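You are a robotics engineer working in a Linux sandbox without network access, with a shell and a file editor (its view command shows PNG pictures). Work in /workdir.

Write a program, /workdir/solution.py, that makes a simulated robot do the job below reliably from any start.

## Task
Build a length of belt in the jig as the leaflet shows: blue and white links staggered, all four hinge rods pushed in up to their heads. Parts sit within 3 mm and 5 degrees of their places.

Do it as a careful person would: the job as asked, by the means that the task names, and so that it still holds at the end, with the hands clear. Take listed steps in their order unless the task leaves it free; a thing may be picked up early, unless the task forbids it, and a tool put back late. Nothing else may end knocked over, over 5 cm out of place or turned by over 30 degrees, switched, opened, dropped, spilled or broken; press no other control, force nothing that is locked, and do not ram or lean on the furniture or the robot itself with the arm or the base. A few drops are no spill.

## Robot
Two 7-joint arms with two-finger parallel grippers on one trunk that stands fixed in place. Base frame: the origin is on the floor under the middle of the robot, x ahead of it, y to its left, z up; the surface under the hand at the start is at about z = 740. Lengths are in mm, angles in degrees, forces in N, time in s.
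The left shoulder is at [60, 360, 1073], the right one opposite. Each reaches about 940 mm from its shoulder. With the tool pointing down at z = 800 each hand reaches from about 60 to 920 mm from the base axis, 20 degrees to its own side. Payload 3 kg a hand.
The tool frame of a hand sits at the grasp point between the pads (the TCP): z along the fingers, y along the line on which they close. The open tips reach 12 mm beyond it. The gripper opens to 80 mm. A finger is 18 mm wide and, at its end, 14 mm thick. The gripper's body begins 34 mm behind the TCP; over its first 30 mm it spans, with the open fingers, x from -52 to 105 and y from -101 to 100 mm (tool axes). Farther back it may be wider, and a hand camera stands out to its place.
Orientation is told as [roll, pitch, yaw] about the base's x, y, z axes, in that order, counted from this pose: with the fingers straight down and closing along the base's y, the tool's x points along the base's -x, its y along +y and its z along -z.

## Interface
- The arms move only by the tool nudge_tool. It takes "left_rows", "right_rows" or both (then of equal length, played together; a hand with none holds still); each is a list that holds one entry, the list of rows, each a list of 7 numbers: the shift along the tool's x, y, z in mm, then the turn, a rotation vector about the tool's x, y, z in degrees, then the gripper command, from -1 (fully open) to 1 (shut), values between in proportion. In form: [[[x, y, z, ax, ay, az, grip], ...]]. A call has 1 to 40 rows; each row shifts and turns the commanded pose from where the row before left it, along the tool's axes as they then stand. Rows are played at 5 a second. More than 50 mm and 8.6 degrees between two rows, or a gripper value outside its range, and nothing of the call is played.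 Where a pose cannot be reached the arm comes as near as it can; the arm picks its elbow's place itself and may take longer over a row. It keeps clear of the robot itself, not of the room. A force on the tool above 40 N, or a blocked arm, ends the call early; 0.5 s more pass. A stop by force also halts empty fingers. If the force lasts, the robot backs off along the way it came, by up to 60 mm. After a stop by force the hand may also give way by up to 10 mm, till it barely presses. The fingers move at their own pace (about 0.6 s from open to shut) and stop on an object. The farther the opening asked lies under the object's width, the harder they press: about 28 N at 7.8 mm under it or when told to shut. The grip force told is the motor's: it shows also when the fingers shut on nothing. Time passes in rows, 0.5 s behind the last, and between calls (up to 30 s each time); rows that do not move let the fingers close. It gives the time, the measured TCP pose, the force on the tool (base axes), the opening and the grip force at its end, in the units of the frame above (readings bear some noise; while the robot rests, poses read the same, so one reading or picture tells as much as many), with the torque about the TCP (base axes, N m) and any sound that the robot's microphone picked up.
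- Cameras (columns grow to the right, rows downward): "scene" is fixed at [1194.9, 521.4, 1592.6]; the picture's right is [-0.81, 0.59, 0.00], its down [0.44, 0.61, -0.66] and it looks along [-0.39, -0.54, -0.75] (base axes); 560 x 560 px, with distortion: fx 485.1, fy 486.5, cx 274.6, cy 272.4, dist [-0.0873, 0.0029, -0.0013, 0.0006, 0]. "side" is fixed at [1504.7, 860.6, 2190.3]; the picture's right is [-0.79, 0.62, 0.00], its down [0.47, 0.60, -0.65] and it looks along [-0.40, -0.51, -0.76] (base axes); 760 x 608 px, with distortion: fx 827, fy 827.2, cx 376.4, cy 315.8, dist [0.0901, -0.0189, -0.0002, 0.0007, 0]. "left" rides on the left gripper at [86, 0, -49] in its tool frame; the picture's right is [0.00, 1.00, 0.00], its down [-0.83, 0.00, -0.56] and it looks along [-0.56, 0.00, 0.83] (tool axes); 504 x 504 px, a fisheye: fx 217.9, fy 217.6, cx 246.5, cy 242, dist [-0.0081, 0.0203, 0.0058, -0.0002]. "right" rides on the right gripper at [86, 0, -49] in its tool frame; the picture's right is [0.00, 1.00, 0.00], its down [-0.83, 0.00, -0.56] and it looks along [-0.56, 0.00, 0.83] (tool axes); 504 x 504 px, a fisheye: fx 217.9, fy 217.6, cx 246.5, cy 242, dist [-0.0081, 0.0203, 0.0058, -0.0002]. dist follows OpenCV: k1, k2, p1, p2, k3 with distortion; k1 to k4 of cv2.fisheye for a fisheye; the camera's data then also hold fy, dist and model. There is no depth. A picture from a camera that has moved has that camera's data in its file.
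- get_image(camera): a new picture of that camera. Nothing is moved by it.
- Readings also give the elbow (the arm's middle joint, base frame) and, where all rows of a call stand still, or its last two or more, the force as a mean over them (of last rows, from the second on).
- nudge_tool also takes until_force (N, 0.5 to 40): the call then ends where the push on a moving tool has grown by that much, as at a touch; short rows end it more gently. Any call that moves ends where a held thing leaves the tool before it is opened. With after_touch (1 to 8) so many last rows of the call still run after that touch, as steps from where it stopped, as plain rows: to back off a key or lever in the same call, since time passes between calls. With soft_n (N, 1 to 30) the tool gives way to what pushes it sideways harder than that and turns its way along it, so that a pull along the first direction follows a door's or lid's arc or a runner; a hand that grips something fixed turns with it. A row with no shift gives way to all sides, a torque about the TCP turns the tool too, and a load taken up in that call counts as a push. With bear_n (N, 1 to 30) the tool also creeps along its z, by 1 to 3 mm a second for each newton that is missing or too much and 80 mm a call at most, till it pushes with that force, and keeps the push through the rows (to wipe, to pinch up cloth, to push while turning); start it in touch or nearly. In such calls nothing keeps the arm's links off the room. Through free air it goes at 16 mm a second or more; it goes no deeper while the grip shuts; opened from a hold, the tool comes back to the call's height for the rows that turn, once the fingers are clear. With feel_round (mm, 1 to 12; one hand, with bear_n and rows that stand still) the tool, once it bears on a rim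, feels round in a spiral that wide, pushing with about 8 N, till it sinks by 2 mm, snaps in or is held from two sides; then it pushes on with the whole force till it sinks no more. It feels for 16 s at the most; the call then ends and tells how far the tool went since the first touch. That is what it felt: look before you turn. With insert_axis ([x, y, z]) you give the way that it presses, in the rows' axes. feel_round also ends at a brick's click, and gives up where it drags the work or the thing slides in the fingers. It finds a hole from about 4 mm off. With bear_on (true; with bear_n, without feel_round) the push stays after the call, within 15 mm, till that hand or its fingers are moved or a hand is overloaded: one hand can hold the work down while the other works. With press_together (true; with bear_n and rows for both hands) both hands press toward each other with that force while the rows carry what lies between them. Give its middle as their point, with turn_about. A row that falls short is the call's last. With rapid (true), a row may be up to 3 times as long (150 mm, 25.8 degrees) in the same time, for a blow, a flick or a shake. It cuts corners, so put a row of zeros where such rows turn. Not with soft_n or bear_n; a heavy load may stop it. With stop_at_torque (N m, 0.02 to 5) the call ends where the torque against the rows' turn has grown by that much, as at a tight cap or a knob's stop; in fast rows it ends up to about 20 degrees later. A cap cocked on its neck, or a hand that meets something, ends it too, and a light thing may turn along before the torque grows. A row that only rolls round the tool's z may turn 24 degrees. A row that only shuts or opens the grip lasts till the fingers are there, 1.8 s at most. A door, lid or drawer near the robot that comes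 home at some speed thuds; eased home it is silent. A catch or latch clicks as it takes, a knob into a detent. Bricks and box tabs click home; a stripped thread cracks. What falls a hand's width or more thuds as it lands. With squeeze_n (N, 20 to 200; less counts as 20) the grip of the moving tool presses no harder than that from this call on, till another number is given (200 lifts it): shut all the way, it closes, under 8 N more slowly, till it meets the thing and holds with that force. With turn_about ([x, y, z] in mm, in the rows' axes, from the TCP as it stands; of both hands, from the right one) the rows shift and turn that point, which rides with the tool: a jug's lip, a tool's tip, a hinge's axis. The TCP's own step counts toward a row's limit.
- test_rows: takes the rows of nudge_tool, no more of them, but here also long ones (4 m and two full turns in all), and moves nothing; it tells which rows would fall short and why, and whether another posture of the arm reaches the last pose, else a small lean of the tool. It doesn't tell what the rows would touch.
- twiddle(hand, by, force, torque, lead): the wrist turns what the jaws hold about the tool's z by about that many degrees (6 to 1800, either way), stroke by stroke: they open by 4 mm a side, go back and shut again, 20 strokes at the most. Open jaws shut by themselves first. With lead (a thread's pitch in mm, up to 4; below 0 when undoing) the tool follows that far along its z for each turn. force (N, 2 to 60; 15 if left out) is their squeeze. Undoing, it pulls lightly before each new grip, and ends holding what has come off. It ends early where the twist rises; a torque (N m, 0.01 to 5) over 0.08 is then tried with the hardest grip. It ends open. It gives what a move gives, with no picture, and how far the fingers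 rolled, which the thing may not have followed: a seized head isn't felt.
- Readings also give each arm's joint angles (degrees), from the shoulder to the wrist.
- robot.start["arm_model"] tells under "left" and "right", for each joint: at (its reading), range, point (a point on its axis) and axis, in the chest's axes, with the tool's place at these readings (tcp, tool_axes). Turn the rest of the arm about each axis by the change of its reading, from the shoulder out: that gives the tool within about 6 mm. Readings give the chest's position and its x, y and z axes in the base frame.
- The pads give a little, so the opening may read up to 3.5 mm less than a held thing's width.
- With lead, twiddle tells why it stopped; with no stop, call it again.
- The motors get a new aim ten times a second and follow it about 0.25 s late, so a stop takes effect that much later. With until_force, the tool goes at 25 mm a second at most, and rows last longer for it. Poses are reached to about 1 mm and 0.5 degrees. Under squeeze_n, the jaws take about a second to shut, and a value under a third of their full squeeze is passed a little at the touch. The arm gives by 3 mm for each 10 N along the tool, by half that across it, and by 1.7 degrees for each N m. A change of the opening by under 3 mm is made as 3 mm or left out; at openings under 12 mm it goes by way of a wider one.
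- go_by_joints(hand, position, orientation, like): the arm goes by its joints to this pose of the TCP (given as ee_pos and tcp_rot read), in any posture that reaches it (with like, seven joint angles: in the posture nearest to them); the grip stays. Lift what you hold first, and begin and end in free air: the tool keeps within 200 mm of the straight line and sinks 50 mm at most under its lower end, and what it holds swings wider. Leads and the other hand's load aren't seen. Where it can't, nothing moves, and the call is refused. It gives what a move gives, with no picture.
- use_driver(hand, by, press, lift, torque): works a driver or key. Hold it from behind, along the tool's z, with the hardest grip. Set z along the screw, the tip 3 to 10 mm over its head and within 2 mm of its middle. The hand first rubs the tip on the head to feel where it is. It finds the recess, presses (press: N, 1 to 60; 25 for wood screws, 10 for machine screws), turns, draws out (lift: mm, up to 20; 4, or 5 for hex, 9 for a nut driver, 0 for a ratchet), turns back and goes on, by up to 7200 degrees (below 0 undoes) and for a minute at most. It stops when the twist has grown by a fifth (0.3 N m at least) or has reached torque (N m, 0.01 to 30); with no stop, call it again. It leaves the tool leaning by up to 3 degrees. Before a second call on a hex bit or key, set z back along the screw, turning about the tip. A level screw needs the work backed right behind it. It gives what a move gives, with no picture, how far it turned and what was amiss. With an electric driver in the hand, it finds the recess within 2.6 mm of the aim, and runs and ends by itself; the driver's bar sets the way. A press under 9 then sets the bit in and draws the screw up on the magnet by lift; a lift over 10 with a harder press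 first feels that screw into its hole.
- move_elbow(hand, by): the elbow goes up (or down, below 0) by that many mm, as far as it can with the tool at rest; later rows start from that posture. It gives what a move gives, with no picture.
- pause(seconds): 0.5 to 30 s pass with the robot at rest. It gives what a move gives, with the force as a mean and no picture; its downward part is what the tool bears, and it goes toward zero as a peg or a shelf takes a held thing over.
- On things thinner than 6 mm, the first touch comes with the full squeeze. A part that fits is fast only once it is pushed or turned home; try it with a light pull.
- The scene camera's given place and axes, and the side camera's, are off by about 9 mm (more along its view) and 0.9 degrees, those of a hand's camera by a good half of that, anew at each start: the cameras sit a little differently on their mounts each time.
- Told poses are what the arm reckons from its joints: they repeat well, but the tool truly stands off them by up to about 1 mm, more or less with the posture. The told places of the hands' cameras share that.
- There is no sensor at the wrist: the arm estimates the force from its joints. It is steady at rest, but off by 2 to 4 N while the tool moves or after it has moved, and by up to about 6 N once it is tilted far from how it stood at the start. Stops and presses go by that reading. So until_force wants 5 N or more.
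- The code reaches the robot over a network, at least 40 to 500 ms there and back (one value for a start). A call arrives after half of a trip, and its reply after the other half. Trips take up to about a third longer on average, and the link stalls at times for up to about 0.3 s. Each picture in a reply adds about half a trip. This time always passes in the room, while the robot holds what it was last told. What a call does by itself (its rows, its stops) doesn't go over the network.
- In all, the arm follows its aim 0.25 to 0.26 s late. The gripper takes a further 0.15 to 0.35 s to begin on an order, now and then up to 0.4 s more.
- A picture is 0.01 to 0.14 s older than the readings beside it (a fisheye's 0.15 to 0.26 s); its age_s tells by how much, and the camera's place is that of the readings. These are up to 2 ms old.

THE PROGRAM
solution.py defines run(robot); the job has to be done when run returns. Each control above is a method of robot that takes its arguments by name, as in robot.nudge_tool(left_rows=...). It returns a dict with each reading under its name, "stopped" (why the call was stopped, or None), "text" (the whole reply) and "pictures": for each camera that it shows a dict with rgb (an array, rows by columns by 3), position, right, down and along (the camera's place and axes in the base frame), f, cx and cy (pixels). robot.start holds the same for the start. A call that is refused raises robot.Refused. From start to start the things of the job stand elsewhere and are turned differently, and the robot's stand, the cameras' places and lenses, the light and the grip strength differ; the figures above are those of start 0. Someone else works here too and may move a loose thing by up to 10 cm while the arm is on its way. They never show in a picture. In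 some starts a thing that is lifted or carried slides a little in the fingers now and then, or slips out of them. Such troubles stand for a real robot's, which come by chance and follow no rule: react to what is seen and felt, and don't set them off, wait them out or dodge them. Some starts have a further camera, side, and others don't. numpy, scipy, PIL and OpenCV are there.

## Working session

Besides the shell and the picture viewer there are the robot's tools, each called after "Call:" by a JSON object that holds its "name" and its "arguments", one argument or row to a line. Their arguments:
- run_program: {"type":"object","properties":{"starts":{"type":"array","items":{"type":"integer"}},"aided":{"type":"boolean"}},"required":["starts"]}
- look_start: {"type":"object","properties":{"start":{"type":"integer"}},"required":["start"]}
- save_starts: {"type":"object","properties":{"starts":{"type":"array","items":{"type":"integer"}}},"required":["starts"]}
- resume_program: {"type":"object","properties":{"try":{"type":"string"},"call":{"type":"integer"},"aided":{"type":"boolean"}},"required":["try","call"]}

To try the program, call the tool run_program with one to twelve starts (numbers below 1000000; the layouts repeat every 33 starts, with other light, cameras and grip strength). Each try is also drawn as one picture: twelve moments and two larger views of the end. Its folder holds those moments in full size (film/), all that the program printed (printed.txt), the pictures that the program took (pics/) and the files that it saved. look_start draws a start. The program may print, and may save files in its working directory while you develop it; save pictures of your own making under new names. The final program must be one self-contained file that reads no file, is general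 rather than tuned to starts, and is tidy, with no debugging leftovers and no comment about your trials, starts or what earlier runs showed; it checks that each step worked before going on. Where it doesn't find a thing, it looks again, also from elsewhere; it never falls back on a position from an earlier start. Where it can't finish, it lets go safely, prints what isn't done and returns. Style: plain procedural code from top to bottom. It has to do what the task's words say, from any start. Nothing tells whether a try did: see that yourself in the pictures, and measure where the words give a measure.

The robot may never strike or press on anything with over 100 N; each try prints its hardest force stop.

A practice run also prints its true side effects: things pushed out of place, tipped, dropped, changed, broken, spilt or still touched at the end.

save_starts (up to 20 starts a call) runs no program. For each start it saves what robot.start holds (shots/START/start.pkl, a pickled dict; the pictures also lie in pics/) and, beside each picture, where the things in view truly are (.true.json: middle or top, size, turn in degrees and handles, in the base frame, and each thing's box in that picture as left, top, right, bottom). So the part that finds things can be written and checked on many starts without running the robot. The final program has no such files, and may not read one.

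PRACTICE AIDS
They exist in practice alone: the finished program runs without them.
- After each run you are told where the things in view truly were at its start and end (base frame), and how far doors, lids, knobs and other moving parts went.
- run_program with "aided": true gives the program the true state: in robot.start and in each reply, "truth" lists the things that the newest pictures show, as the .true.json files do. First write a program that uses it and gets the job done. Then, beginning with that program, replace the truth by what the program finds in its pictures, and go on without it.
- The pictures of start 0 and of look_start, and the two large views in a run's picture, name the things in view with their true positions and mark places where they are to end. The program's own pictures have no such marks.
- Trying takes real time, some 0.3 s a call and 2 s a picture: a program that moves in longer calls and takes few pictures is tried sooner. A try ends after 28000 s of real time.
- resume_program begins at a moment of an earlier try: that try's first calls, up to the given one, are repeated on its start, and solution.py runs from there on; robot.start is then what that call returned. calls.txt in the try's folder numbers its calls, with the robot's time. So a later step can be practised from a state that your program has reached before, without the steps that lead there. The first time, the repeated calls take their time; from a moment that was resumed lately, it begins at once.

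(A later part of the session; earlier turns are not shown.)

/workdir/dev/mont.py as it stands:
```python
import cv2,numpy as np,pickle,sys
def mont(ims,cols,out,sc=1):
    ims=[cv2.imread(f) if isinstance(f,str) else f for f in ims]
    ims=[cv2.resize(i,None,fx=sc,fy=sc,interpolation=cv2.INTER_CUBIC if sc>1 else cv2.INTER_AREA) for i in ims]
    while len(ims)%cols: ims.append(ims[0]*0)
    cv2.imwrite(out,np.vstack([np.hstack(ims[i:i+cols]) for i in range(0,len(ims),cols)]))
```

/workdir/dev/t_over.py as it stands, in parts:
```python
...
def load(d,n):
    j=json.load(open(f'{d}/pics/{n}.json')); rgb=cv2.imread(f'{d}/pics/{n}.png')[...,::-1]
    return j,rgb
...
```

```bash
cd /workdir; cat dev/p2_arm.py
```

```text
# ---------------------------------------------------------------- reach and clearance

SIDE = {"left": 1, "right": -1}
ARMS = {}                           # each arm's joints, as the robot tells them at the start
MISSED = []                         # poses of the tool at which a grip has failed
SWINGS = (0, 25, -25, 50)           # readings of the third joint to choose from; it turns the elbow outwards
DOWN = np.diag([-1.0, 1, -1, 1])
HALF_TURN = flat(0, 0, 0, 180)
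MARGIN = 5.0                        # kept between the hand and what it passes; the arm keeps twice as much
HAND_POINTS = np.vstack([[(x, y, z) for x, z in ((-17, -36), (17, -36), (-31, -88), (31, -88))
                          for y in np.linspace(-102, 102, 11)],
                         [(x, y, z) for x, z in ((73, -63), (91, -46), (109, -65)) for y in (-14, 14)],
                         box(-20, 20, -100, 100, -140, -60), box(-52, -28, -20, 20, -83, -43)])
# Balls that fill the arm: a joint, how far from it along its axis and along the next joint's, and the radius.
ARM_BALLS = np.array([(2, -200, 0, 60), (2, -140, 0, 60), (2, -80, 0, 60), (3, -55, 0, 58), (3, 0, 0, 58),
                      (3, 55, 0, 58), (4, -350, 0, 56), (4, -290, 0, 56), (4, -230, 0, 56), (4, -180, 45, 50),
                      (4, -130, 80, 36), (4, -70, 88, 36), (4, 0, 72, 55), (4, 0, 0, 55)])
BOUNDS = {"blue": box(-50, 50, -26, 26, 0, 28), "white": box(-25, 25, -26, 26, 0, 28),
          "on end": box(-18, 10, -26, 26, 0, 50), "on back": box(-27, 19, -25, 25, 0, 37),
          "on rib": box(-26, 26, -25, 25, 0, 28), "jig": box(-87, 87, -96, 96, -JIG_HEIGHT, 9),
          "rod": box(-ROD_TIP, 8, -6, 6, -6, 6), "rest": box(-150, -8, -20, 20, -ROD_REST, 1),
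          "leaflet": np.array([(x, y, z) for x in (-213, 213) for y, z in ((-3, 0), (135, 269), (197, 0))], float)}
UNDERSIDES = {kind: np.array([(x, y, BOUNDS[kind][0, 2]) for x in np.linspace(*BOUNDS[kind][[0, -1], 0], 7)
                              for y in BOUNDS[kind][[0, -1], 1]]) for kind in (*CELLS, "rod")}
BOX_NORMALS = np.array([(1, 0, 0), (-1, 0, 0), (0, 1, 0), (0, -1, 0), (0, 0, 1)], float)
LEAFLET_NORMALS = np.vstack([BOX_NORMALS[:2], unit(np.array(
    [(x, y, z) for x in (-1, 0, 1)
     for y, z in ((-0.89, 0.45), (-0.5, 0.87), (0, 1), (0.6, 0.8), (0.97, 0.22), (-1, 0), (1, 0))]))])


def tool_at(x, y, z, yaw, pitch=0.0, roll=0.0):
    """A pose of the tool; a pitch above zero raises the camera, and the roll is about the level x axis."""
    return flat(x, y, z, yaw) @ frame(turn=(roll, 0, 0)) @ frame(turn=(0, pitch, 0)) @ DOWN


def raised(pose, height):
    return frame((0, 0, height)) @ pose


def shoulder_of(hand):
    return np.array([60.0, 360.0 * SIDE[hand], 1073.0])


def read_arm(reading, hand):
    told, chest = reading["arm_model"][hand], frame(reading["chest position"])
    tool = frame(told["tcp"])
    for pose, axes in ((chest, reading["chest axes"]), (tool, told["tool_axes"])):
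        pose[:3, :3] = Rotation.from_matrix(np.transpose(axes)).as_matrix()
    return SimpleNamespace(at=np.array(told["at"]), limits=np.transpose(told["range"]), tool=chest @ tool,
                           points=place(chest, told["point"]), axes=unit(np.array(told["axis"]) @ chest[:3, :3].T))


def chain(hand, angles):
    """For each set of joint angles: the tool's pose, a point on each joint's axis, and those axes."""
    arm = ARMS[hand]
    turns = Rotation.from_rotvec(((angles - arm.at)[..., None] * arm.axes).reshape(-1, 3), degrees=True)
    moves = np.tile(np.eye(4), (len(angles), 7, 1, 1))
    moves[..., :3, :3] = turns.as_matrix().reshape(-1, 7, 3, 3)
    moves[..., :3, 3] = arm.points - np.einsum("nkij,kj->nki", moves[..., :3, :3], arm.points)
    for k in range(1, 7):
        moves[:, k] = moves[:, k - 1] @ moves[:, k]
    points, axes = (np.einsum("nkij,kj->nki", moves[..., :3, :3], vectors) for vectors in (arm.points, arm.axes))
    return moves[:, 6] @ arm.tool, points + moves[..., :3, 3], axes


def heading_of(hand, points):
    """In which direction the points lie from the shoulder."""
    ahead = points - shoulder_of(hand)
    return np.degrees(np.arctan2(ahead[..., 1], ahead[..., 0]))


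def joints_for(hand, tools, swing):
    """The joint angles that take the tool to each pose, and by how much they miss it."""
    heading = heading_of(hand, tools[:, :3, 3] - 150 * tools[:, :3, 2])
    angles, misses = np.tile((0.0, 45, 0, 90, 0, 50, 0), (len(tools), 1)), np.zeros(len(tools))
    angles[:, 0], angles[:, 2] = -SIDE[hand] * heading - 0.6 * swing, swing
    angles[:, 6] = SIDE[hand] * (np.degrees(np.arctan2(-tools[:, 0, 1], tools[:, 1, 1])) - heading)
    free, going = [0, 1, 3, 4, 5, 6], np.arange(len(tools))
    for repeat in range(12):
        now, points, axes = chain(hand, angles[going])
        turns = Rotation.from_matrix(tools[going, :3, :3] @ now[:, :3, :3].transpose(0, 2, 1)).as_rotvec()
        errors = np.hstack([tools[going, :3, 3] - now[:, :3, 3], 300 * turns])
        slopes = np.dstack([np.cross(axes, now[:, None, :3, 3] - points), 300 * axes])[:, free]
        steps = np.linalg.solve(slopes @ slopes.transpose(0, 2, 1) + 60 * np.eye(6), slopes @ errors[..., None])[..., 0]
        angles[going[:, None], free] += np.degrees(steps) / np.maximum(abs(steps).max(1, keepdims=True) / 0.5, 1)
        angles[:, 6] = wrap(angles[:, 6] + 45) - 45
        angles, misses[going] = np.clip(angles, *ARMS[hand].limits), norm(errors, axis=1)
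        going = going[misses[going] > 0.5]
        if not len(going):
            break
    return angles, misses


def strain(hand, angles, misses):
    """How awkward each posture is: 0 is easy, infinite is out of reach."""
    slack = np.minimum(angles - ARMS[hand].limits[0], ARMS[hand].limits[1] - angles).min(1)
    cost = (np.maximum(62 - angles[:, 3], 0) ** 2 / 15 + np.maximum(24 - slack, 0) + 0.4 * abs(angles[:, 2])
            + np.maximum(22 - angles[:, 5], 0) ** 2 / 9 + np.maximum(abs(angles[:, 4]) - 70, 0))
    return np.where((misses > 1) | (slack < 4) | (angles[:, 3] < 30), np.inf, cost)


def solids_of(things):
    """The things' outer bounds, as planes in the base frame that face upwards or sideways."""
    solids = []
    for kind, pose in things:
        corners = place(pose, BOUNDS[kind])
        normals = (LEAFLET_NORMALS if kind == "leaflet" else BOX_NORMALS) @ flat(0, 0, 0, yaw_of(pose))[:3, :3].T
        solids.append(np.c_[normals, -(normals @ corners.T).max(1)])
    return solids


def widened(solids, by):
    """The solids with a wider berth round the leaflet, which is the second of them."""
    return [planes - (0, 0, 0, by * (k == 1)) for k, planes in enumerate(solids)]


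def room_at(solids, points):
    """How far each point lies outside the nearest solid."""
    return np.min([heights(planes, np.array(points)).max(-1) for planes in solids], 0)


def lift_needed(hand, angles, solids, carried=(), spare=MARGIN):
    """How far each posture must rise for the arm, the hand and the carried points to clear the bench and the solids."""
    tools, joints, axes = chain(hand, angles)
    own = np.vstack([box(0, 0, 0, 0, -250, -150)[:2], HAND_POINTS, *carried])
    joint, along, across, radius = ARM_BALLS.T
    axes[:, ::2] *= -SIDE[hand]     # the left arm's rolling joints count the other way round
    points = np.hstack([joints[:, joint] + along[:, None] * axes[:, joint] + across[:, None] * axes[:, joint + 1],
                        own @ tools[:, :3, :3].transpose(0, 2, 1) + tools[:, None, :3, 3]])
    room = MARGIN + np.concatenate([radius + spare, (50, 50), np.zeros(len(own) - 2)])
    lifts = TABLE + room - points[..., 2]
    for planes in solids:
        over = ((room[:, None] - heights(planes, points)) / np.maximum(planes[:, 2], 1e-6)).min(-1)
        lifts = np.maximum(lifts, np.minimum(over, 400))
    return lifts.max(1)


def effort(hand, tools, solids, swings=SWINGS):
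    """The strain of working at each pose and of standing above it; infinite where there is no room."""
    tools = np.array(tools)
    best = np.full(len(tools), np.inf)
    near = norm(tools[:, :3, 3] - 207 * tools[:, :3, 2] - shoulder_of(hand), axis=1) < 808
    for swing in swings:
        todo = np.flatnonzero(near & (best > 0.4 * abs(swing)))
        if len(todo):
            angles, misses = joints_for(hand, tools[todo], swing)
            above = joints_for(hand, raised(tools[todo], 45), swing)
            cost = np.maximum(strain(hand, angles, misses), strain(hand, *above))
            better = cost < best[todo]
            todo, angles, cost = todo[better], angles[better], cost[better]
        if len(todo):
            lifts = lift_needed(hand, angles, solids)
            cost += np.clip(lift_needed(hand, angles, widened(solids[:2], 10), spare=25), 0, 30)
            best[todo] = np.minimum(best[todo], cost + np.where(lifts > 2.5, np.inf, 2 * np.maximum(lifts + 3, 0)))
    for tool in MISSED:
        best += 40 * np.exp(-((((tools - tool) * (4, 4, 4, 0.1)) ** 2).sum((1, 2))))
    return best


def station(hand, tool, angles):
    """A tool's pose as its place, its yaw wound the way the wrist is, its lean, and the elbow's swing."""
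    wound = heading_of(hand, tool[:3, 3]) + SIDE[hand] * angles[6]
    yaw = wound + wrap(yaw_of(tool) - wound)
    return np.array([*tool[:3, 3], yaw, *turn_of(flat(0, 0, 0, -yaw) @ tool @ DOWN), angles[2]])


def poses_between(stations):
    """Poses in small steps from station to station, and the swing at each."""
    line = [stations[:1]]
    for a, b in zip(stations, stations[1:]):
        count = max(norm(b[:3] - a[:3]) / 24, (abs(b[3] - a[3]) + norm(b[4:] - a[4:])) / 8, 1)
        line.append(np.linspace(a, b, 1 + int(np.ceil(count)))[1:])
    line = np.vstack(line)
    yaws, leans = (Rotation.from_rotvec(turns, degrees=True) for turns in (line[:, 3:4] * (0, 0, 1), line[:, 4:7]))
    poses = np.tile(np.eye(4), (len(line), 1, 1))
    poses[:, :3, :3], poses[:, :3, 3] = (yaws * leans).as_matrix(), line[:, :3]
    return poses @ DOWN, line[:, 7]


def route(hand, a, b, solids, carried):
    """The poses and joint angles of a way that rises just enough over what is low and goes round what is tall."""
    spots = [(x, SIDE[hand] * y, min(a[2], b[2])) for x in range(400, 801, 80) for y in range(-100, 501, 100)]
    ways = [[a, b]] + [[a, np.r_[spot, a[3:]], np.r_[spot, b[3:]], b] for spot in [a[:3], b[:3]] + spots]
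    ways += [[a, np.r_[spot, (a[3:] + b[3:]) / 2], b] for spot in spots]
    best = (np.inf, None, None)
    for stations in sorted(ways, key=lambda way: norm(np.diff(way, axis=0)[:, :3], axis=1).sum()):
        poses, swings = poses_between(np.array(stations))
        if 4 * len(poses) >= best[0]:
            continue
        steps = np.maximum(abs(np.arange(len(poses)) - np.arange(len(poses))[:, None]) - 1, 0)
        for repeat in range(5):
            angles, misses = joints_for(hand, poses, swings)
            lifts = lift_needed(hand, angles, solids, carried)
            if lifts.max() < 1 or repeat == 4:
                break
            poses[:, 2, 3] += np.maximum((lifts - 14 * steps).max(1), 0)
        extra = max(poses[:, 2, 3].max() - max(a[2], b[2], TABLE + 110), 0)
        faults = (misses > 3).sum() + 5 * (lifts > 3).sum() + 5 * (abs(np.diff(angles, axis=0)).max(1) > 30).sum()
        best = min(best, (4 * len(poses) + 2 * extra + 100 * faults, poses, angles), key=lambda entry: entry[0])
        if not extra and not faults:
            break
    return best[1:]


# ---------------------------------------------------------------- ways to hold things
# A grip is the tool's pose in the frame of the thing that it holds.

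ROLLS = (0, 6, -6, 12, -12, 18, -18, 24, -24, 30, -30)      # the hand may roll about a rod to clear the leaflet
LET_GO = 60         # how far a rod still sticks out when it is let go; held farther in, it would lever the links up
THREADING = range(LET_GO, 181, 20)                          # how far it sticks out on the way there
# For an overturned link: x and z of the point to grip, how far to tip it, and the opening of the fingers.
RIGHTING = {"on end": (-20, 34, 45, 22), "on back": (-6, 20, 72, 60), "on rib": (0, 22, 40, 60)}


def rib_grip(pitch, offset=0.0, skew=0.0, roll=0.0):
    """The fingertips astride a link's rib, just above its body."""
    angle = np.radians(pitch)
    return tool_at(offset, 0, 16.3 + 12 * np.cos(angle) + 9 * abs(np.sin(angle)) + 0.3 * abs(roll), skew, pitch, roll)


def head_grip(lean, roll, height):
    """The fingers on a rod's head, leaning towards its tip; the camera looks along the rod from behind."""
    return frame(turn=(roll, 0, 0)) @ tool_at(1, 0, height, 180, -lean)


def head_push(lean, roll, yaw):
    """The edge of the shut fingertips against the back of a rod's head."""
    side = 1 if yaw == 0 else -1
    return frame(turn=(roll, 0, 0)) @ tool_at(8, 0, -2.5, yaw, side * lean) @ frame((-9 * side, 0, -12))


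def cheapest(plans):
    return min(plans, key=lambda plan: plan.cost, default=SimpleNamespace(cost=np.inf))


def plan_transfers(links, goal, solids):
    """For each link, the easiest way to take it to the goal in one grip."""
    starts, ends = np.array([[link, link @ HALF_TURN] for link in links]), np.array([goal, goal @ HALF_TURN])
    plans = [[] for _ in links]
    for hand, pitch in itertools.product(HANDS, (0, -9, 9, -17, 17, -24, 24)):
        grip = rib_grip(pitch)
        laying = effort(hand, ends @ grip, solids) + abs(pitch)
        if laying.min() < np.inf:
            taking = effort(hand, starts.reshape(-1, 4, 4) @ grip, solids).reshape(-1, 2)
            for k, costs in enumerate(taking):
                plans[k].append(SimpleNamespace(
                    cost=costs.min() + laying.min() + norm(links[k][:3, 3] - shoulder_of(hand)) / 50, hand=hand,
                    start=starts[k, costs.argmin()], grip=grip, hold=grip, end=ends[laying.argmin()], opening=24))
    return [cheapest(options) for options in plans]


def outline_of(kind):
    return np.array([(x, y, 5) for x in 12.5 * np.arange(-CELLS[kind], CELLS[kind] + 1, 2) for y in (-25, 0, 25)])


def fingers_of(opening):
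    """Points on the outside of the two fingers, in the tool's frame."""
    return np.array([(x, side * (opening / 2 + y), z) for x in (-9, 9) for side in (-1, 1)
                     for y, z in ((0, 12), (14, 12), (14, -8), (21, -15), (28, -23))])


def awkward_grips(kind, link, solids):
    """Grips for a link that lies far off or hemmed in, the easiest first.

    The fingers may come askew to the rib: they turn the link as they shut.
    """
    far = 12.5 * CELLS[kind] - 13
    skews = (0, 20, -20, 38, -38, 55, -55) + ((70, -70) if kind == "white" else ())
    pitches = (0, -15, -25, -32, 15, 22, 27, 30, 33, 37, 42, 46)
    choices = list(itertools.product(pitches, (0, far, -far), skews, (0, 10, -10)))
    choices += itertools.product((0, 8, -8, 15, -15), (0, far, -far), skews[:3], (5, -5, 15, -15, 20, -20))
    openings = [min(15 + 18 * abs(np.tan(np.radians(skew))) + abs(skew) / 6, 59) for _, _, skew, _ in choices]
    grips, plans = np.array([rib_grip(*choice) for choice in choices]), []
    fingers = np.array([place(grip, fingers_of(opening)) for grip, opening in zip(grips, openings)])
    for hand, start in itertools.product(HANDS, (link, link @ HALF_TURN)):
        room = room_at(solids, place(start, fingers)).min(1)
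        costs = effort(hand, start @ grips, solids) + abs(np.array(choices)) @ (1, 0.4, 0.6, 5)
        costs += np.where(room < 0, np.inf, 8 * np.maximum(4 - room, 0))
        for k in np.argsort(costs)[:30]:
            pitch, offset, skew, _ = choices[k]
            turned = place(start @ flat(offset, 0, 0, skew) @ flat(-offset, 0, 0), outline_of(kind))
            squeeze = max(1 - room_at(solids, turned).min(), 0) if skew else 0
            opening = openings[k] + np.clip(room[k] - 3, 0, 7)
            plans.append(SimpleNamespace(cost=costs[k] + 10 * squeeze, hand=hand, start=start, grip=grips[k],
                                         hold=rib_grip(pitch, offset), opening=opening))
    return sorted((plan for plan in plans if plan.cost < np.inf), key=lambda plan: plan.cost)


def righting_grips(kind, link, solids):
    """Grips for an overturned link, the easiest first; it is set down tipped over to its next resting pose."""
    x, z, tip, opening = RIGHTING[kind]
    tipped, plans = frame((-25, 0, 0), (0, tip, 0)), []
    tipped = raised(tipped, 1 - place(tipped, SHAPES[kind]["points"])[:, 2].min())
    for lean, yaw, up, roll in itertools.product((0, -15, -30), (0, 180), (0, 6, 12), (0, 12, -12)):
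        grip, hold = (frame((x, 0, z + up), (0, lean, 0)) @ tool_at(0, 0, 0, yaw, 0, angle) for angle in (roll, 0))
        drop = max(MARGIN + 4 - place(tipped @ hold, HAND_POINTS)[:, 2].min(), 0)
        fingers = place(link @ grip, fingers_of(opening))
        crowding = max(-room_at(solids, fingers).min(), 0)
        for hand in HANDS if crowding < 10 and fingers[:, 2].min() > link[2, 3] + 2 else []:
            cost = effort(hand, [link @ grip], solids)[0] + drop ** 2 / 4 + up + 2 * abs(roll) + 4 * crowding
            plans.append(SimpleNamespace(cost=cost, hand=hand, start=link, grip=grip, opening=opening,
                                         hold=raised(tipped @ hold, drop)))
    return sorted((plan for plan in plans if plan.cost < 90), key=lambda plan: plan.cost)


def free_spots(kind, link, goal, jig, solids):
    """Poses on the bench where a link may be set down, each with the cost of going on from there to the goal."""
    spots = place(jig, [(x, y, -JIG_HEIGHT) for x in range(-420, 421, 28) for y in range(-196, 197, 28)])
    spots = spots[np.min([norm(spots - shoulder_of(hand), axis=1) for hand in HANDS], 0) < 850]
    ends = np.array([flat(*spot, yaw) for spot in spots for yaw in range(0, 180, 45)])
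    room = room_at(solids, outline_of(kind) @ ends[:, :3, :3].transpose(0, 2, 1) + ends[:, None, :3, 3]).min(1)
    costs = norm(ends[:, :3, 3] - link[:3, 3], axis=1) / 12 + np.maximum(30 - room, 0)
    free = np.flatnonzero(room > 14)
    free = free[np.argsort(costs[free])[:750:3]]
    costs = costs[free] + [min(plan.cost, 200) for plan in plan_transfers(ends[free], goal, solids)]
    return np.concatenate([ends[free], ends[free] @ HALF_TURN]), np.tile(costs, 2)


def best_spot(hand, tool, hold, spots, solids):
    """Of the free spots, the best for a hand that stands at this pose with this hold, and its cost."""
    ends, costs = spots
    turns = np.array([joints_for(hand, tools, 0)[0][:, 6] for tools in (ends @ hold, np.array([tool] * len(ends)))])
    costs = costs + effort(hand, ends @ hold, solids) + abs(turns[0] - turns[1]) / 8
    return ends[costs.argmin()], costs.min()


def plan_fetch(kind, link, goal, jig, solids):
    """A way to set a link down on a free spot from which it can be taken to the goal."""
    plans = (righting_grips if kind in OVERTURNED else awkward_grips)(kind, link, solids)[:12]
    spots = plans and free_spots(kind, link, goal, jig, solids)
    for plan in plans:
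        plan.end, onward = best_spot(plan.hand, plan.start @ plan.grip, plan.hold, spots, solids)
        plan.cost += onward
    return cheapest(plans)


def on_rest(rod):
    return abs(rod[2, 3] - TABLE - ROD_REST) < 3


def effort_along(hand, hinge, gaps, grips, solids):
    """For each grip, the effort of taking a rod's head along the hinge line with one swing of the elbow."""
    tools = np.concatenate([hinge @ flat(gap, 0, 0) @ grips for gap in gaps])
    return np.min([effort(hand, tools, solids, [swing]).reshape(len(gaps), -1).max(0) for swing in SWINGS], 0)


def plan_rod(rods, hinge, solids):
    """The easiest way to take one of the rods by its head and to bring it in along the hinge line."""
    plans, rolls = [], np.array(ROLLS)
    for hand, lean in itertools.product(HANDS, (14, 8, 20, 2, -6)):
        grips = np.array([head_grip(lean, roll, 4) for roll in rolls])
        threading = effort_along(hand, hinge, THREADING, grips, solids) + abs(rolls) + abs(lean - 14)
        threading += 15 * (not 8 <= lean <= 14)     # the gripper or the head would hide the rod's tip
        for rod in rods if threading.min() < np.inf else []:
            height, tilting = (4, 1) if on_rest(rod.pose) else (8.5, 5)
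            grips = np.array([head_grip(lean, roll, height) for roll in rolls[:5]])
            taking = effort(hand, rod.pose @ grips, solids) + tilting * abs(rolls[:5])
            plans.append(SimpleNamespace(
                cost=taking.min() + threading.min() + 5 * rod.misses + norm(rod.pose[:3, 3] - shoulder_of(hand)) / 50,
                hand=hand, part=rod, start=rod.pose, grip=grips[taking.argmin()], hold=grips[taking.argmin()],
                end=hinge @ frame(turn=(rolls[threading.argmin()] - rolls[taking.argmin()], 0, 0)), opening=21))
    return cheapest(plans)


def plan_stroke(hinge, first, last, contact, choices, solids, used):
    """The easiest way to move a rod along its hinge, with the hand that was used last if that will do."""
    grips, plans = np.array([contact(*choice) for choice in choices]), []
    for hand in HANDS:
        costs = effort_along(hand, hinge, np.linspace(first, last, 7), grips, solids)
        costs += abs(np.array(choices)) @ (0.5, 1, -0.1) + 30 * (hand != used)
        plans.append(SimpleNamespace(cost=costs.min(), hand=hand, grip=grips[costs.argmin()]))
    return cheapest(plans)
```

```bash
cd /workdir; cat > /tmp/m.py <<'E'
import sys,glob,json,cv2,numpy as np
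sys.path.insert(0,'dev')
from mont import mont
fs=sorted(glob.glob('runs/031_start427/pics/*.png'))
for i,f in enumerate(fs):
    j=json.load(open(f[:-4]+'.json'))
    if i>=50: print(i,f.split('/')[-1],np.round(j['position'],1),np.round(j['along'],3))
def lab(f):
    im=cv2.imread(f); cv2.putText(im,f.split('/')[-1][:-4],(5,25),0,0.8,(0,255,255),2); return im
mont([lab(f) for f in fs[55:67]],4,'/tmp/a.png',0.8)
mont([lab(f) for f in fs[-16:-4]],4,'/tmp/b.png',0.8)
E
python3 /tmp/m.py
```

```text
50 384_left.png [747.7 222.4 813.6] [-0.001 -0.746 -0.666]
51 387_left.png [748.6 204.5 793.8] [-0.003 -0.846 -0.533]
52 403_left.png [746.5 204.5 794.2] [ 0.004 -0.845 -0.534]
53 408_left.png [748.5 107.7 795.3] [-0.004 -0.845 -0.534]
54 419_left.png [748.1  79.2 853.7] [-0.    -0.748 -0.664]
55 423_left.png [656.  -47.9 913.5] [ 0.11  -0.553 -0.826]
56 427_left.png [635.3 302.7 834. ] [ 0.452 -0.594 -0.666]
57 434_left.png [709.2 222.6 813.5] [ 0.001 -0.747 -0.665]
58 437_left.png [708.5 203.9 807.2] [ 0.007 -0.746 -0.665]
59 442_left.png [709.8 107.  806.7] [ 0.006 -0.746 -0.666]
60 452_left.png [709.5  71.9 869.8] [ 0.    -0.633 -0.774]
61 457_left.png [639.1 -59.5 913.3] [ 0.094 -0.558 -0.824]
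62 462_left.png [688.7 344.3 834.2] [ 0.451 -0.595 -0.665]
63 469_left.png [671.6 223.1 813.1] [-0.001 -0.748 -0.664]
64 472_left.png [670.7 204.6 806.9] [-0.001 -0.748 -0.664]
65 477_left.png [671.9 108.5 806.8] [-0.001 -0.748 -0.664]
66 487_left.png [672.3  70.4 870. ] [-0.002 -0.634 -0.773]
67 491_left.png [715.8 364.4 833.5] [ 0.454 -0.594 -0.664]
68 499_left.png [634.  222.2 813.8] [-0.002 -0.747 -0.664]
69 507_left.png [634.1 210.2 795.3] [ 0.006 -0.839 -0.544]
70 511_left.png [633.8 209.8 794.1] [ 0.005 -0.841 -0.542]
71 518_left.png [632.1 209.8 794.2] [ 0.007 -0.839 -0.544]
72 522_left.png [634.5 209.3 795.2] [ 0.003 -0.839 -0.544]
73 537_left.png [631.6 208.9 793.8] [ 0.008 -0.84  -0.542]
74 552_left.png [633.  208.  794.2] [ 0.007 -0.838 -0.545]
75 559_left.png [632.7 207.1 795.7] [ 0.002 -0.828 -0.561]
76 566_left.png [635.  206.6 795.9] [-0.007 -0.829 -0.559]
77 571_left.png [635.2 206.5 795.4] [-0.01  -0.83  -0.557]
78 578_left.png [635.5 206.4 795.3] [-0.019 -0.831 -0.557]
79 593_left.png [634.5 205.4 796.1] [-0.007 -0.82  -0.572]
80 600_left.png [636.6 205.7 795.2] [-0.016 -0.831 -0.556]
81 616_left.png [634.5 205.7 793.3] [-0.001 -0.842 -0.539]
82 623_left.png [633.4 205.8 794.2] [-0.006 -0.83  -0.558]
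83 638_left.png [633.  205.  795.4] [ 0.009 -0.831 -0.557]
84 645_left.png [633.8 204.8 795.7] [-0.009 -0.828 -0.561]
85 661_left.png [636.8 204.6 795.1] [-0.025 -0.83  -0.557]
86 668_left.png [634.3 204.6 795.7] [-0.009 -0.826 -0.563]
87 675_left.png [635.3 204.6 794.6] [-0.008 -0.832 -0.555]
88 678_left.png [634.6 204.5 794.5] [-0.008 -0.831 -0.556]
89 685_left.png [636.  204.3 795.1] [-0.01  -0.829 -0.559]
90 701_left.png [631.4 203.9 795. ] [ 0.008 -0.823 -0.569]
91 708_left.png [635.3 203.6 795.4] [-0.012 -0.831 -0.556]
92 715_left.png [633.9 203.5 794.8] [-0.007 -0.828 -0.56 ]
93 725_left.png [636.1 203.2 796.6] [-0.021 -0.818 -0.575]
94 732_left.png [635.  203.  795.4] [-0.011 -0.829 -0.559]
95 740_left.png [634.4 203.4 793.7] [-0.009 -0.83  -0.558]
96 742_left.png [635.1 201.9 794.3] [-0.01  -0.83  -0.558]
97 757_left.png [633.2 199.9 793.7] [ 0.005 -0.836 -0.548]
98 764_left.png [634.8 198.1 795.2] [-0.017 -0.815 -0.579]
99 771_left.png [636.4 197.5 795.4] [-0.01  -0.815 -0.58 ]
100 778_left.png [634.2 195.2 795.6] [-0.011 -0.815 -0.58 ]
101 793_left.png [637.7 193.8 793.9] [-0.029 -0.823 -0.568]
102 800_left.png [635.5 191.3 793.8] [-0.013 -0.815 -0.58 ]
103 807_left.png [635.1 191.  794.2] [-0.012 -0.817 -0.576]
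104 813_left.png [633.  182.9 791.3] [-0.036 -0.818 -0.574]
105 820_left.png [634.8 182.1 794.6] [-0.009 -0.817 -0.577]
106 835_left.png [633.9 181.  797.5] [-0.006 -0.79  -0.613]
107 843_left.png [635.3 182.3 793.4] [-0.01  -0.834 -0.552]
108 850_left.png [633.2 181.8 794.2] [-0.006 -0.806 -0.592]
109 857_left.png [634.5 181.4 794.1] [-0.01  -0.827 -0.562]
110 864_left.png [633.8 181.2 794.5] [-0.009 -0.803 -0.596]
111 881_left.png [738.  340.4 811.6] [ 0.44  -0.701 -0.562]
112 895_left.png [740.  313.7 944.9] [ 0.356 -0.434 -0.828]
113 899_left.png [727.2 361.5 834.6] [ 0.396 -0.631 -0.667]
114 907_left.png [734.8 360.9 833.1] [ 0.281 -0.705 -0.652]
115 915_left.png [729.3 358.8 857.1] [ 0.339 -0.543 -0.768]
116 922_left.png [633.8 219.2 823.3] [-0.    -0.674 -0.739]
117 925_left.png [633.8 200.6 822. ] [-0.    -0.674 -0.739]
118 934_left.png [635.5 107.  823.5] [-0.    -0.673 -0.74 ]
119 944_left.png [633.9  70.9 870.3] [-0.    -0.637 -0.771]
120 945_left.png [633.9  70.9 870.2] [-0.    -0.637 -0.771]
121 946_left.png [633.9  70.9 870.2] [-0.    -0.637 -0.771]
122 947_left.png [633.9  70.8 870.2] [-0.    -0.637 -0.771]
```

View /tmp/a.png

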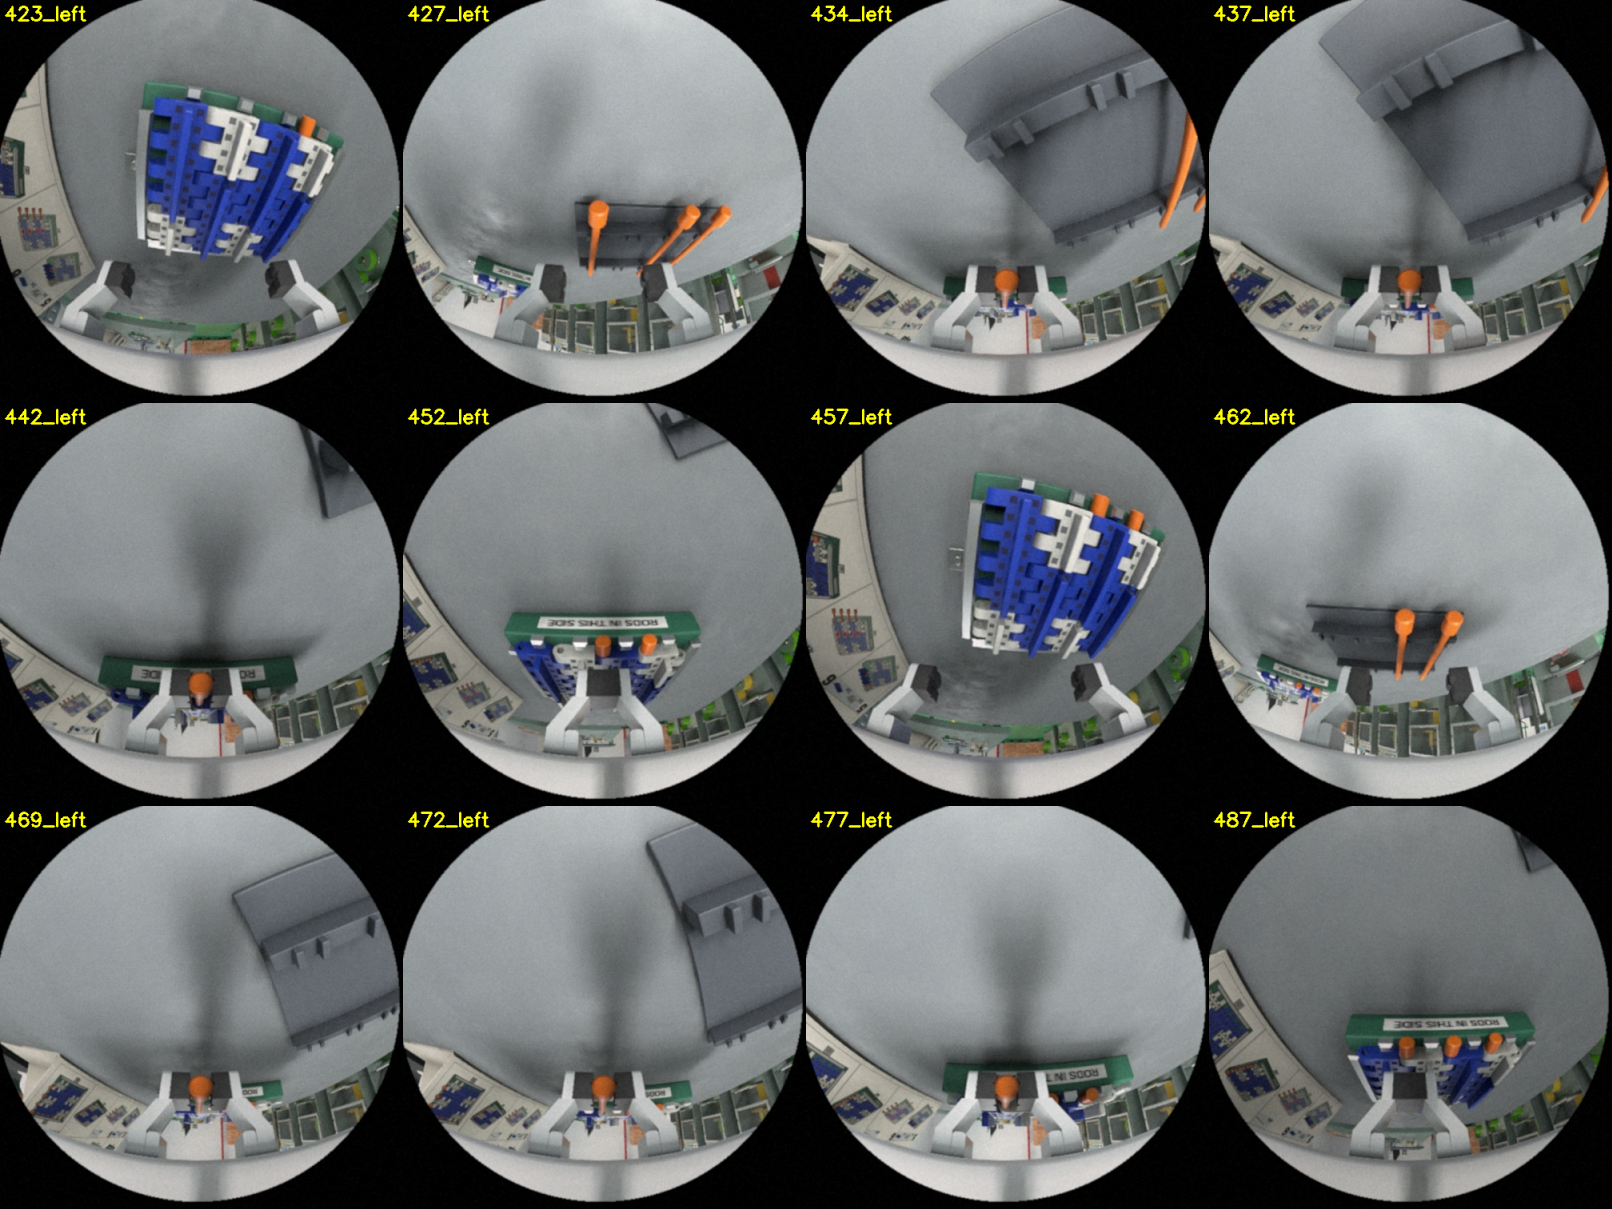

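View /tmp/b.png

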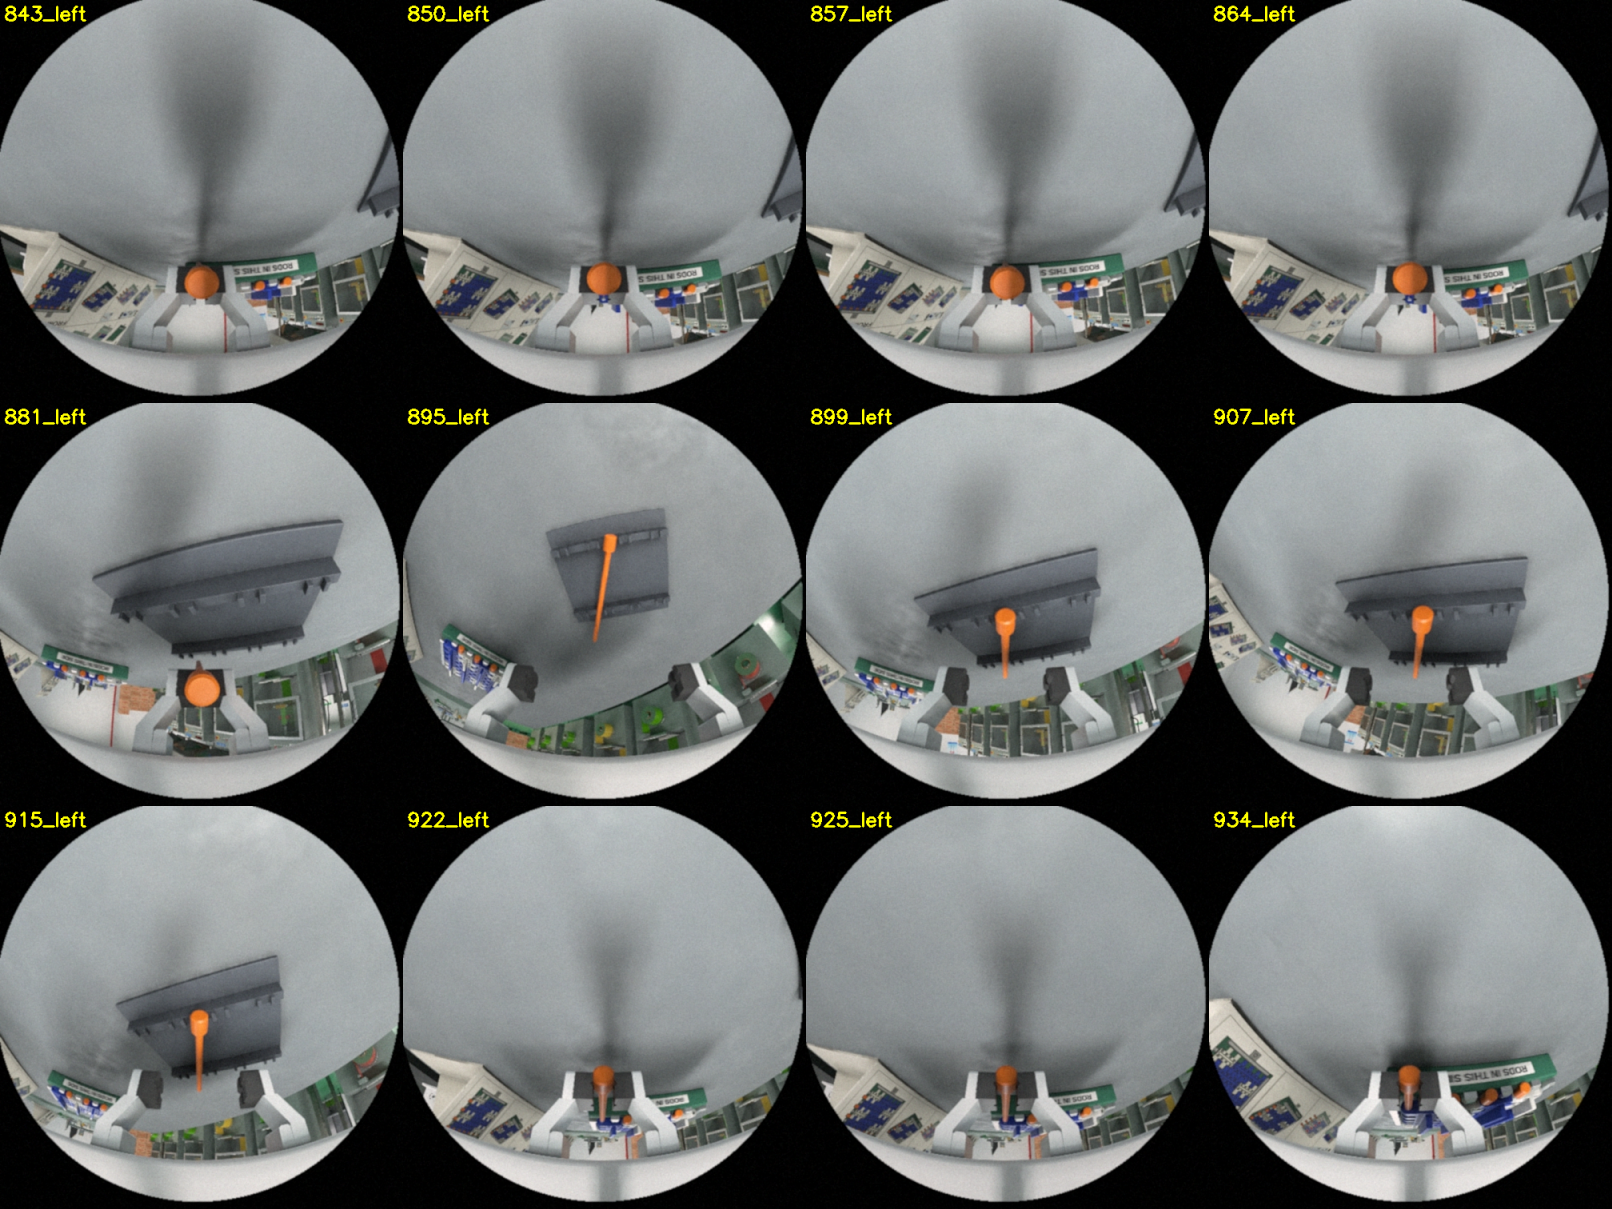

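```bash
cd /workdir; cat > /tmp/m.py <<'E'
import sys,glob,json,cv2,numpy as np
sys.path.insert(0,'dev')
from mont import mont
fs=sorted(glob.glob('runs/031_start427/pics/*.png'))
def lab(f):
    im=cv2.imread(f)[290:450,166:326]; im=cv2.resize(im,None,fx=2.5,fy=2.5,interpolation=cv2.INTER_CUBIC); cv2.putText(im,f.split('/')[-1][:-4],(5,25),0,0.8,(0,255,255),2); return im
mont([lab(f) for f in [fs[i] for i in (63,64,68,69,70,71,72,73,75,80,96,104)]],4,'/tmp/a.png',1)
E
python3 /tmp/m.py; grep -n "def tipped_as_seen" -A32 dev/p1_vision.py; grep -n "def shaft_seen" -A22 dev/p1_vision.py
```

```text
479:def tipped_as_seen(view, rod):
480-    """The pose of a rod that is seen from behind its head, tipped so that it ends where its shaft is seen to end."""
481-    tips = np.array([frame(turn=(0, angle, 0)) for angle in np.arange(-15, 10, 0.1)])
482-    tip = tips[np.cumsum(shaft_seen(view, rod, tips @ flat(-150, 0, 0))).argmax()]
483-    return rod @ tip if tilt_of(tip) > 1.05 and in_sight(view, place(rod @ tip, [(-150, 0, 8)])).all() else rod
484-
485-
486-def find_rods(view, others):
487-    """The rods on the rest or on the bench, each with the quality of its fit."""
488-    found, eye = [], view["eye"][:3, 3]
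489-    for points in patches(tinted(*from_above(view, TABLE + ROD_REST, others), "rod"), 500, 3500):
490-        middle = points.mean(0)
491-        direction = np.linalg.svd(points - middle, full_matrices=False)[2][0]
492-        if 125 < np.ptp(points @ direction) < 190:
493-            ends = [(middle + (((points - middle) @ way).max() - 13) * way, way) for way in (direction, -direction)]
494-            end, direction = max(ends, key=lambda entry: orange_across(view, *entry))
495-            fits = []
496-            for height, likelihood in ((ROD_REST, 1), (6, 0.85)):
497-                head = eye[:2] + (end - eye[:2]) * (eye[2] - TABLE - height) / (eye[2] - TABLE - ROD_REST)
498-                pose, quality = best_fit([view], "rod", [lying_rod(head, direction, height)], 12, others, ROLLING)
499-                fits.append((pose, likelihood * quality))
500-            found.append(max(fits, key=lambda entry: entry[1]))
501-    return [(pose, quality) for pose, quality in found
502-            if quality > 0.45 and in_sight(view, place(pose, [(12, 0, 0), (-ROD_TIP - 4, 0, 0)]), others).all()]
503-
504-
505-def slid_along(views, rod):
506-    """A shaft looks alike all along: moves a rod along its line, either way round, to where its ends match too."""
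507-    poses = [rod @ flat(x - ROD_TIP / 2, 0, 0, yaw) @ flat(ROD_TIP / 2, 0, 0)
508-             for x in range(-90, 91, 3) for yaw in (0, 180)]
509-    return best_fit(views, "rod", poses, 0, (), TUMBLING, 2)[0]
510-
511-
473:def shaft_seen(view, rod, poses):
474-    """For each of these poses in a rod's frame, how surely a shaft shows there, from -1 to 1."""
475-    orange = orange_at(view, rod, [place(pose, [(0, y, 3) for y in range(-4, 5)]) for pose in poses])
476-    return np.minimum(orange.max(1) / SHAFT_ORANGE, 2) - 1
477-
478-
479-def tipped_as_seen(view, rod):
480-    """The pose of a rod that is seen from behind its head, tipped so that it ends where its shaft is seen to end."""
481-    tips = np.array([frame(turn=(0, angle, 0)) for angle in np.arange(-15, 10, 0.1)])
482-    tip = tips[np.cumsum(shaft_seen(view, rod, tips @ flat(-150, 0, 0))).argmax()]
483-    return rod @ tip if tilt_of(tip) > 1.05 and in_sight(view, place(rod @ tip, [(-150, 0, 8)])).all() else rod
484-
485-
486-def find_rods(view, others):
487-    """The rods on the rest or on the bench, each with the quality of its fit."""
488-    found, eye = [], view["eye"][:3, 3]
489-    for points in patches(tinted(*from_above(view, TABLE + ROD_REST, others), "rod"), 500, 3500):
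490-        middle = points.mean(0)
491-        direction = np.linalg.svd(points - middle, full_matrices=False)[2][0]
492-        if 125 < np.ptp(points @ direction) < 190:
493-            ends = [(middle + (((points - middle) @ way).max() - 13) * way, way) for way in (direction, -direction)]
494-            end, direction = max(ends, key=lambda entry: orange_across(view, *entry))
495-            fits = []
```

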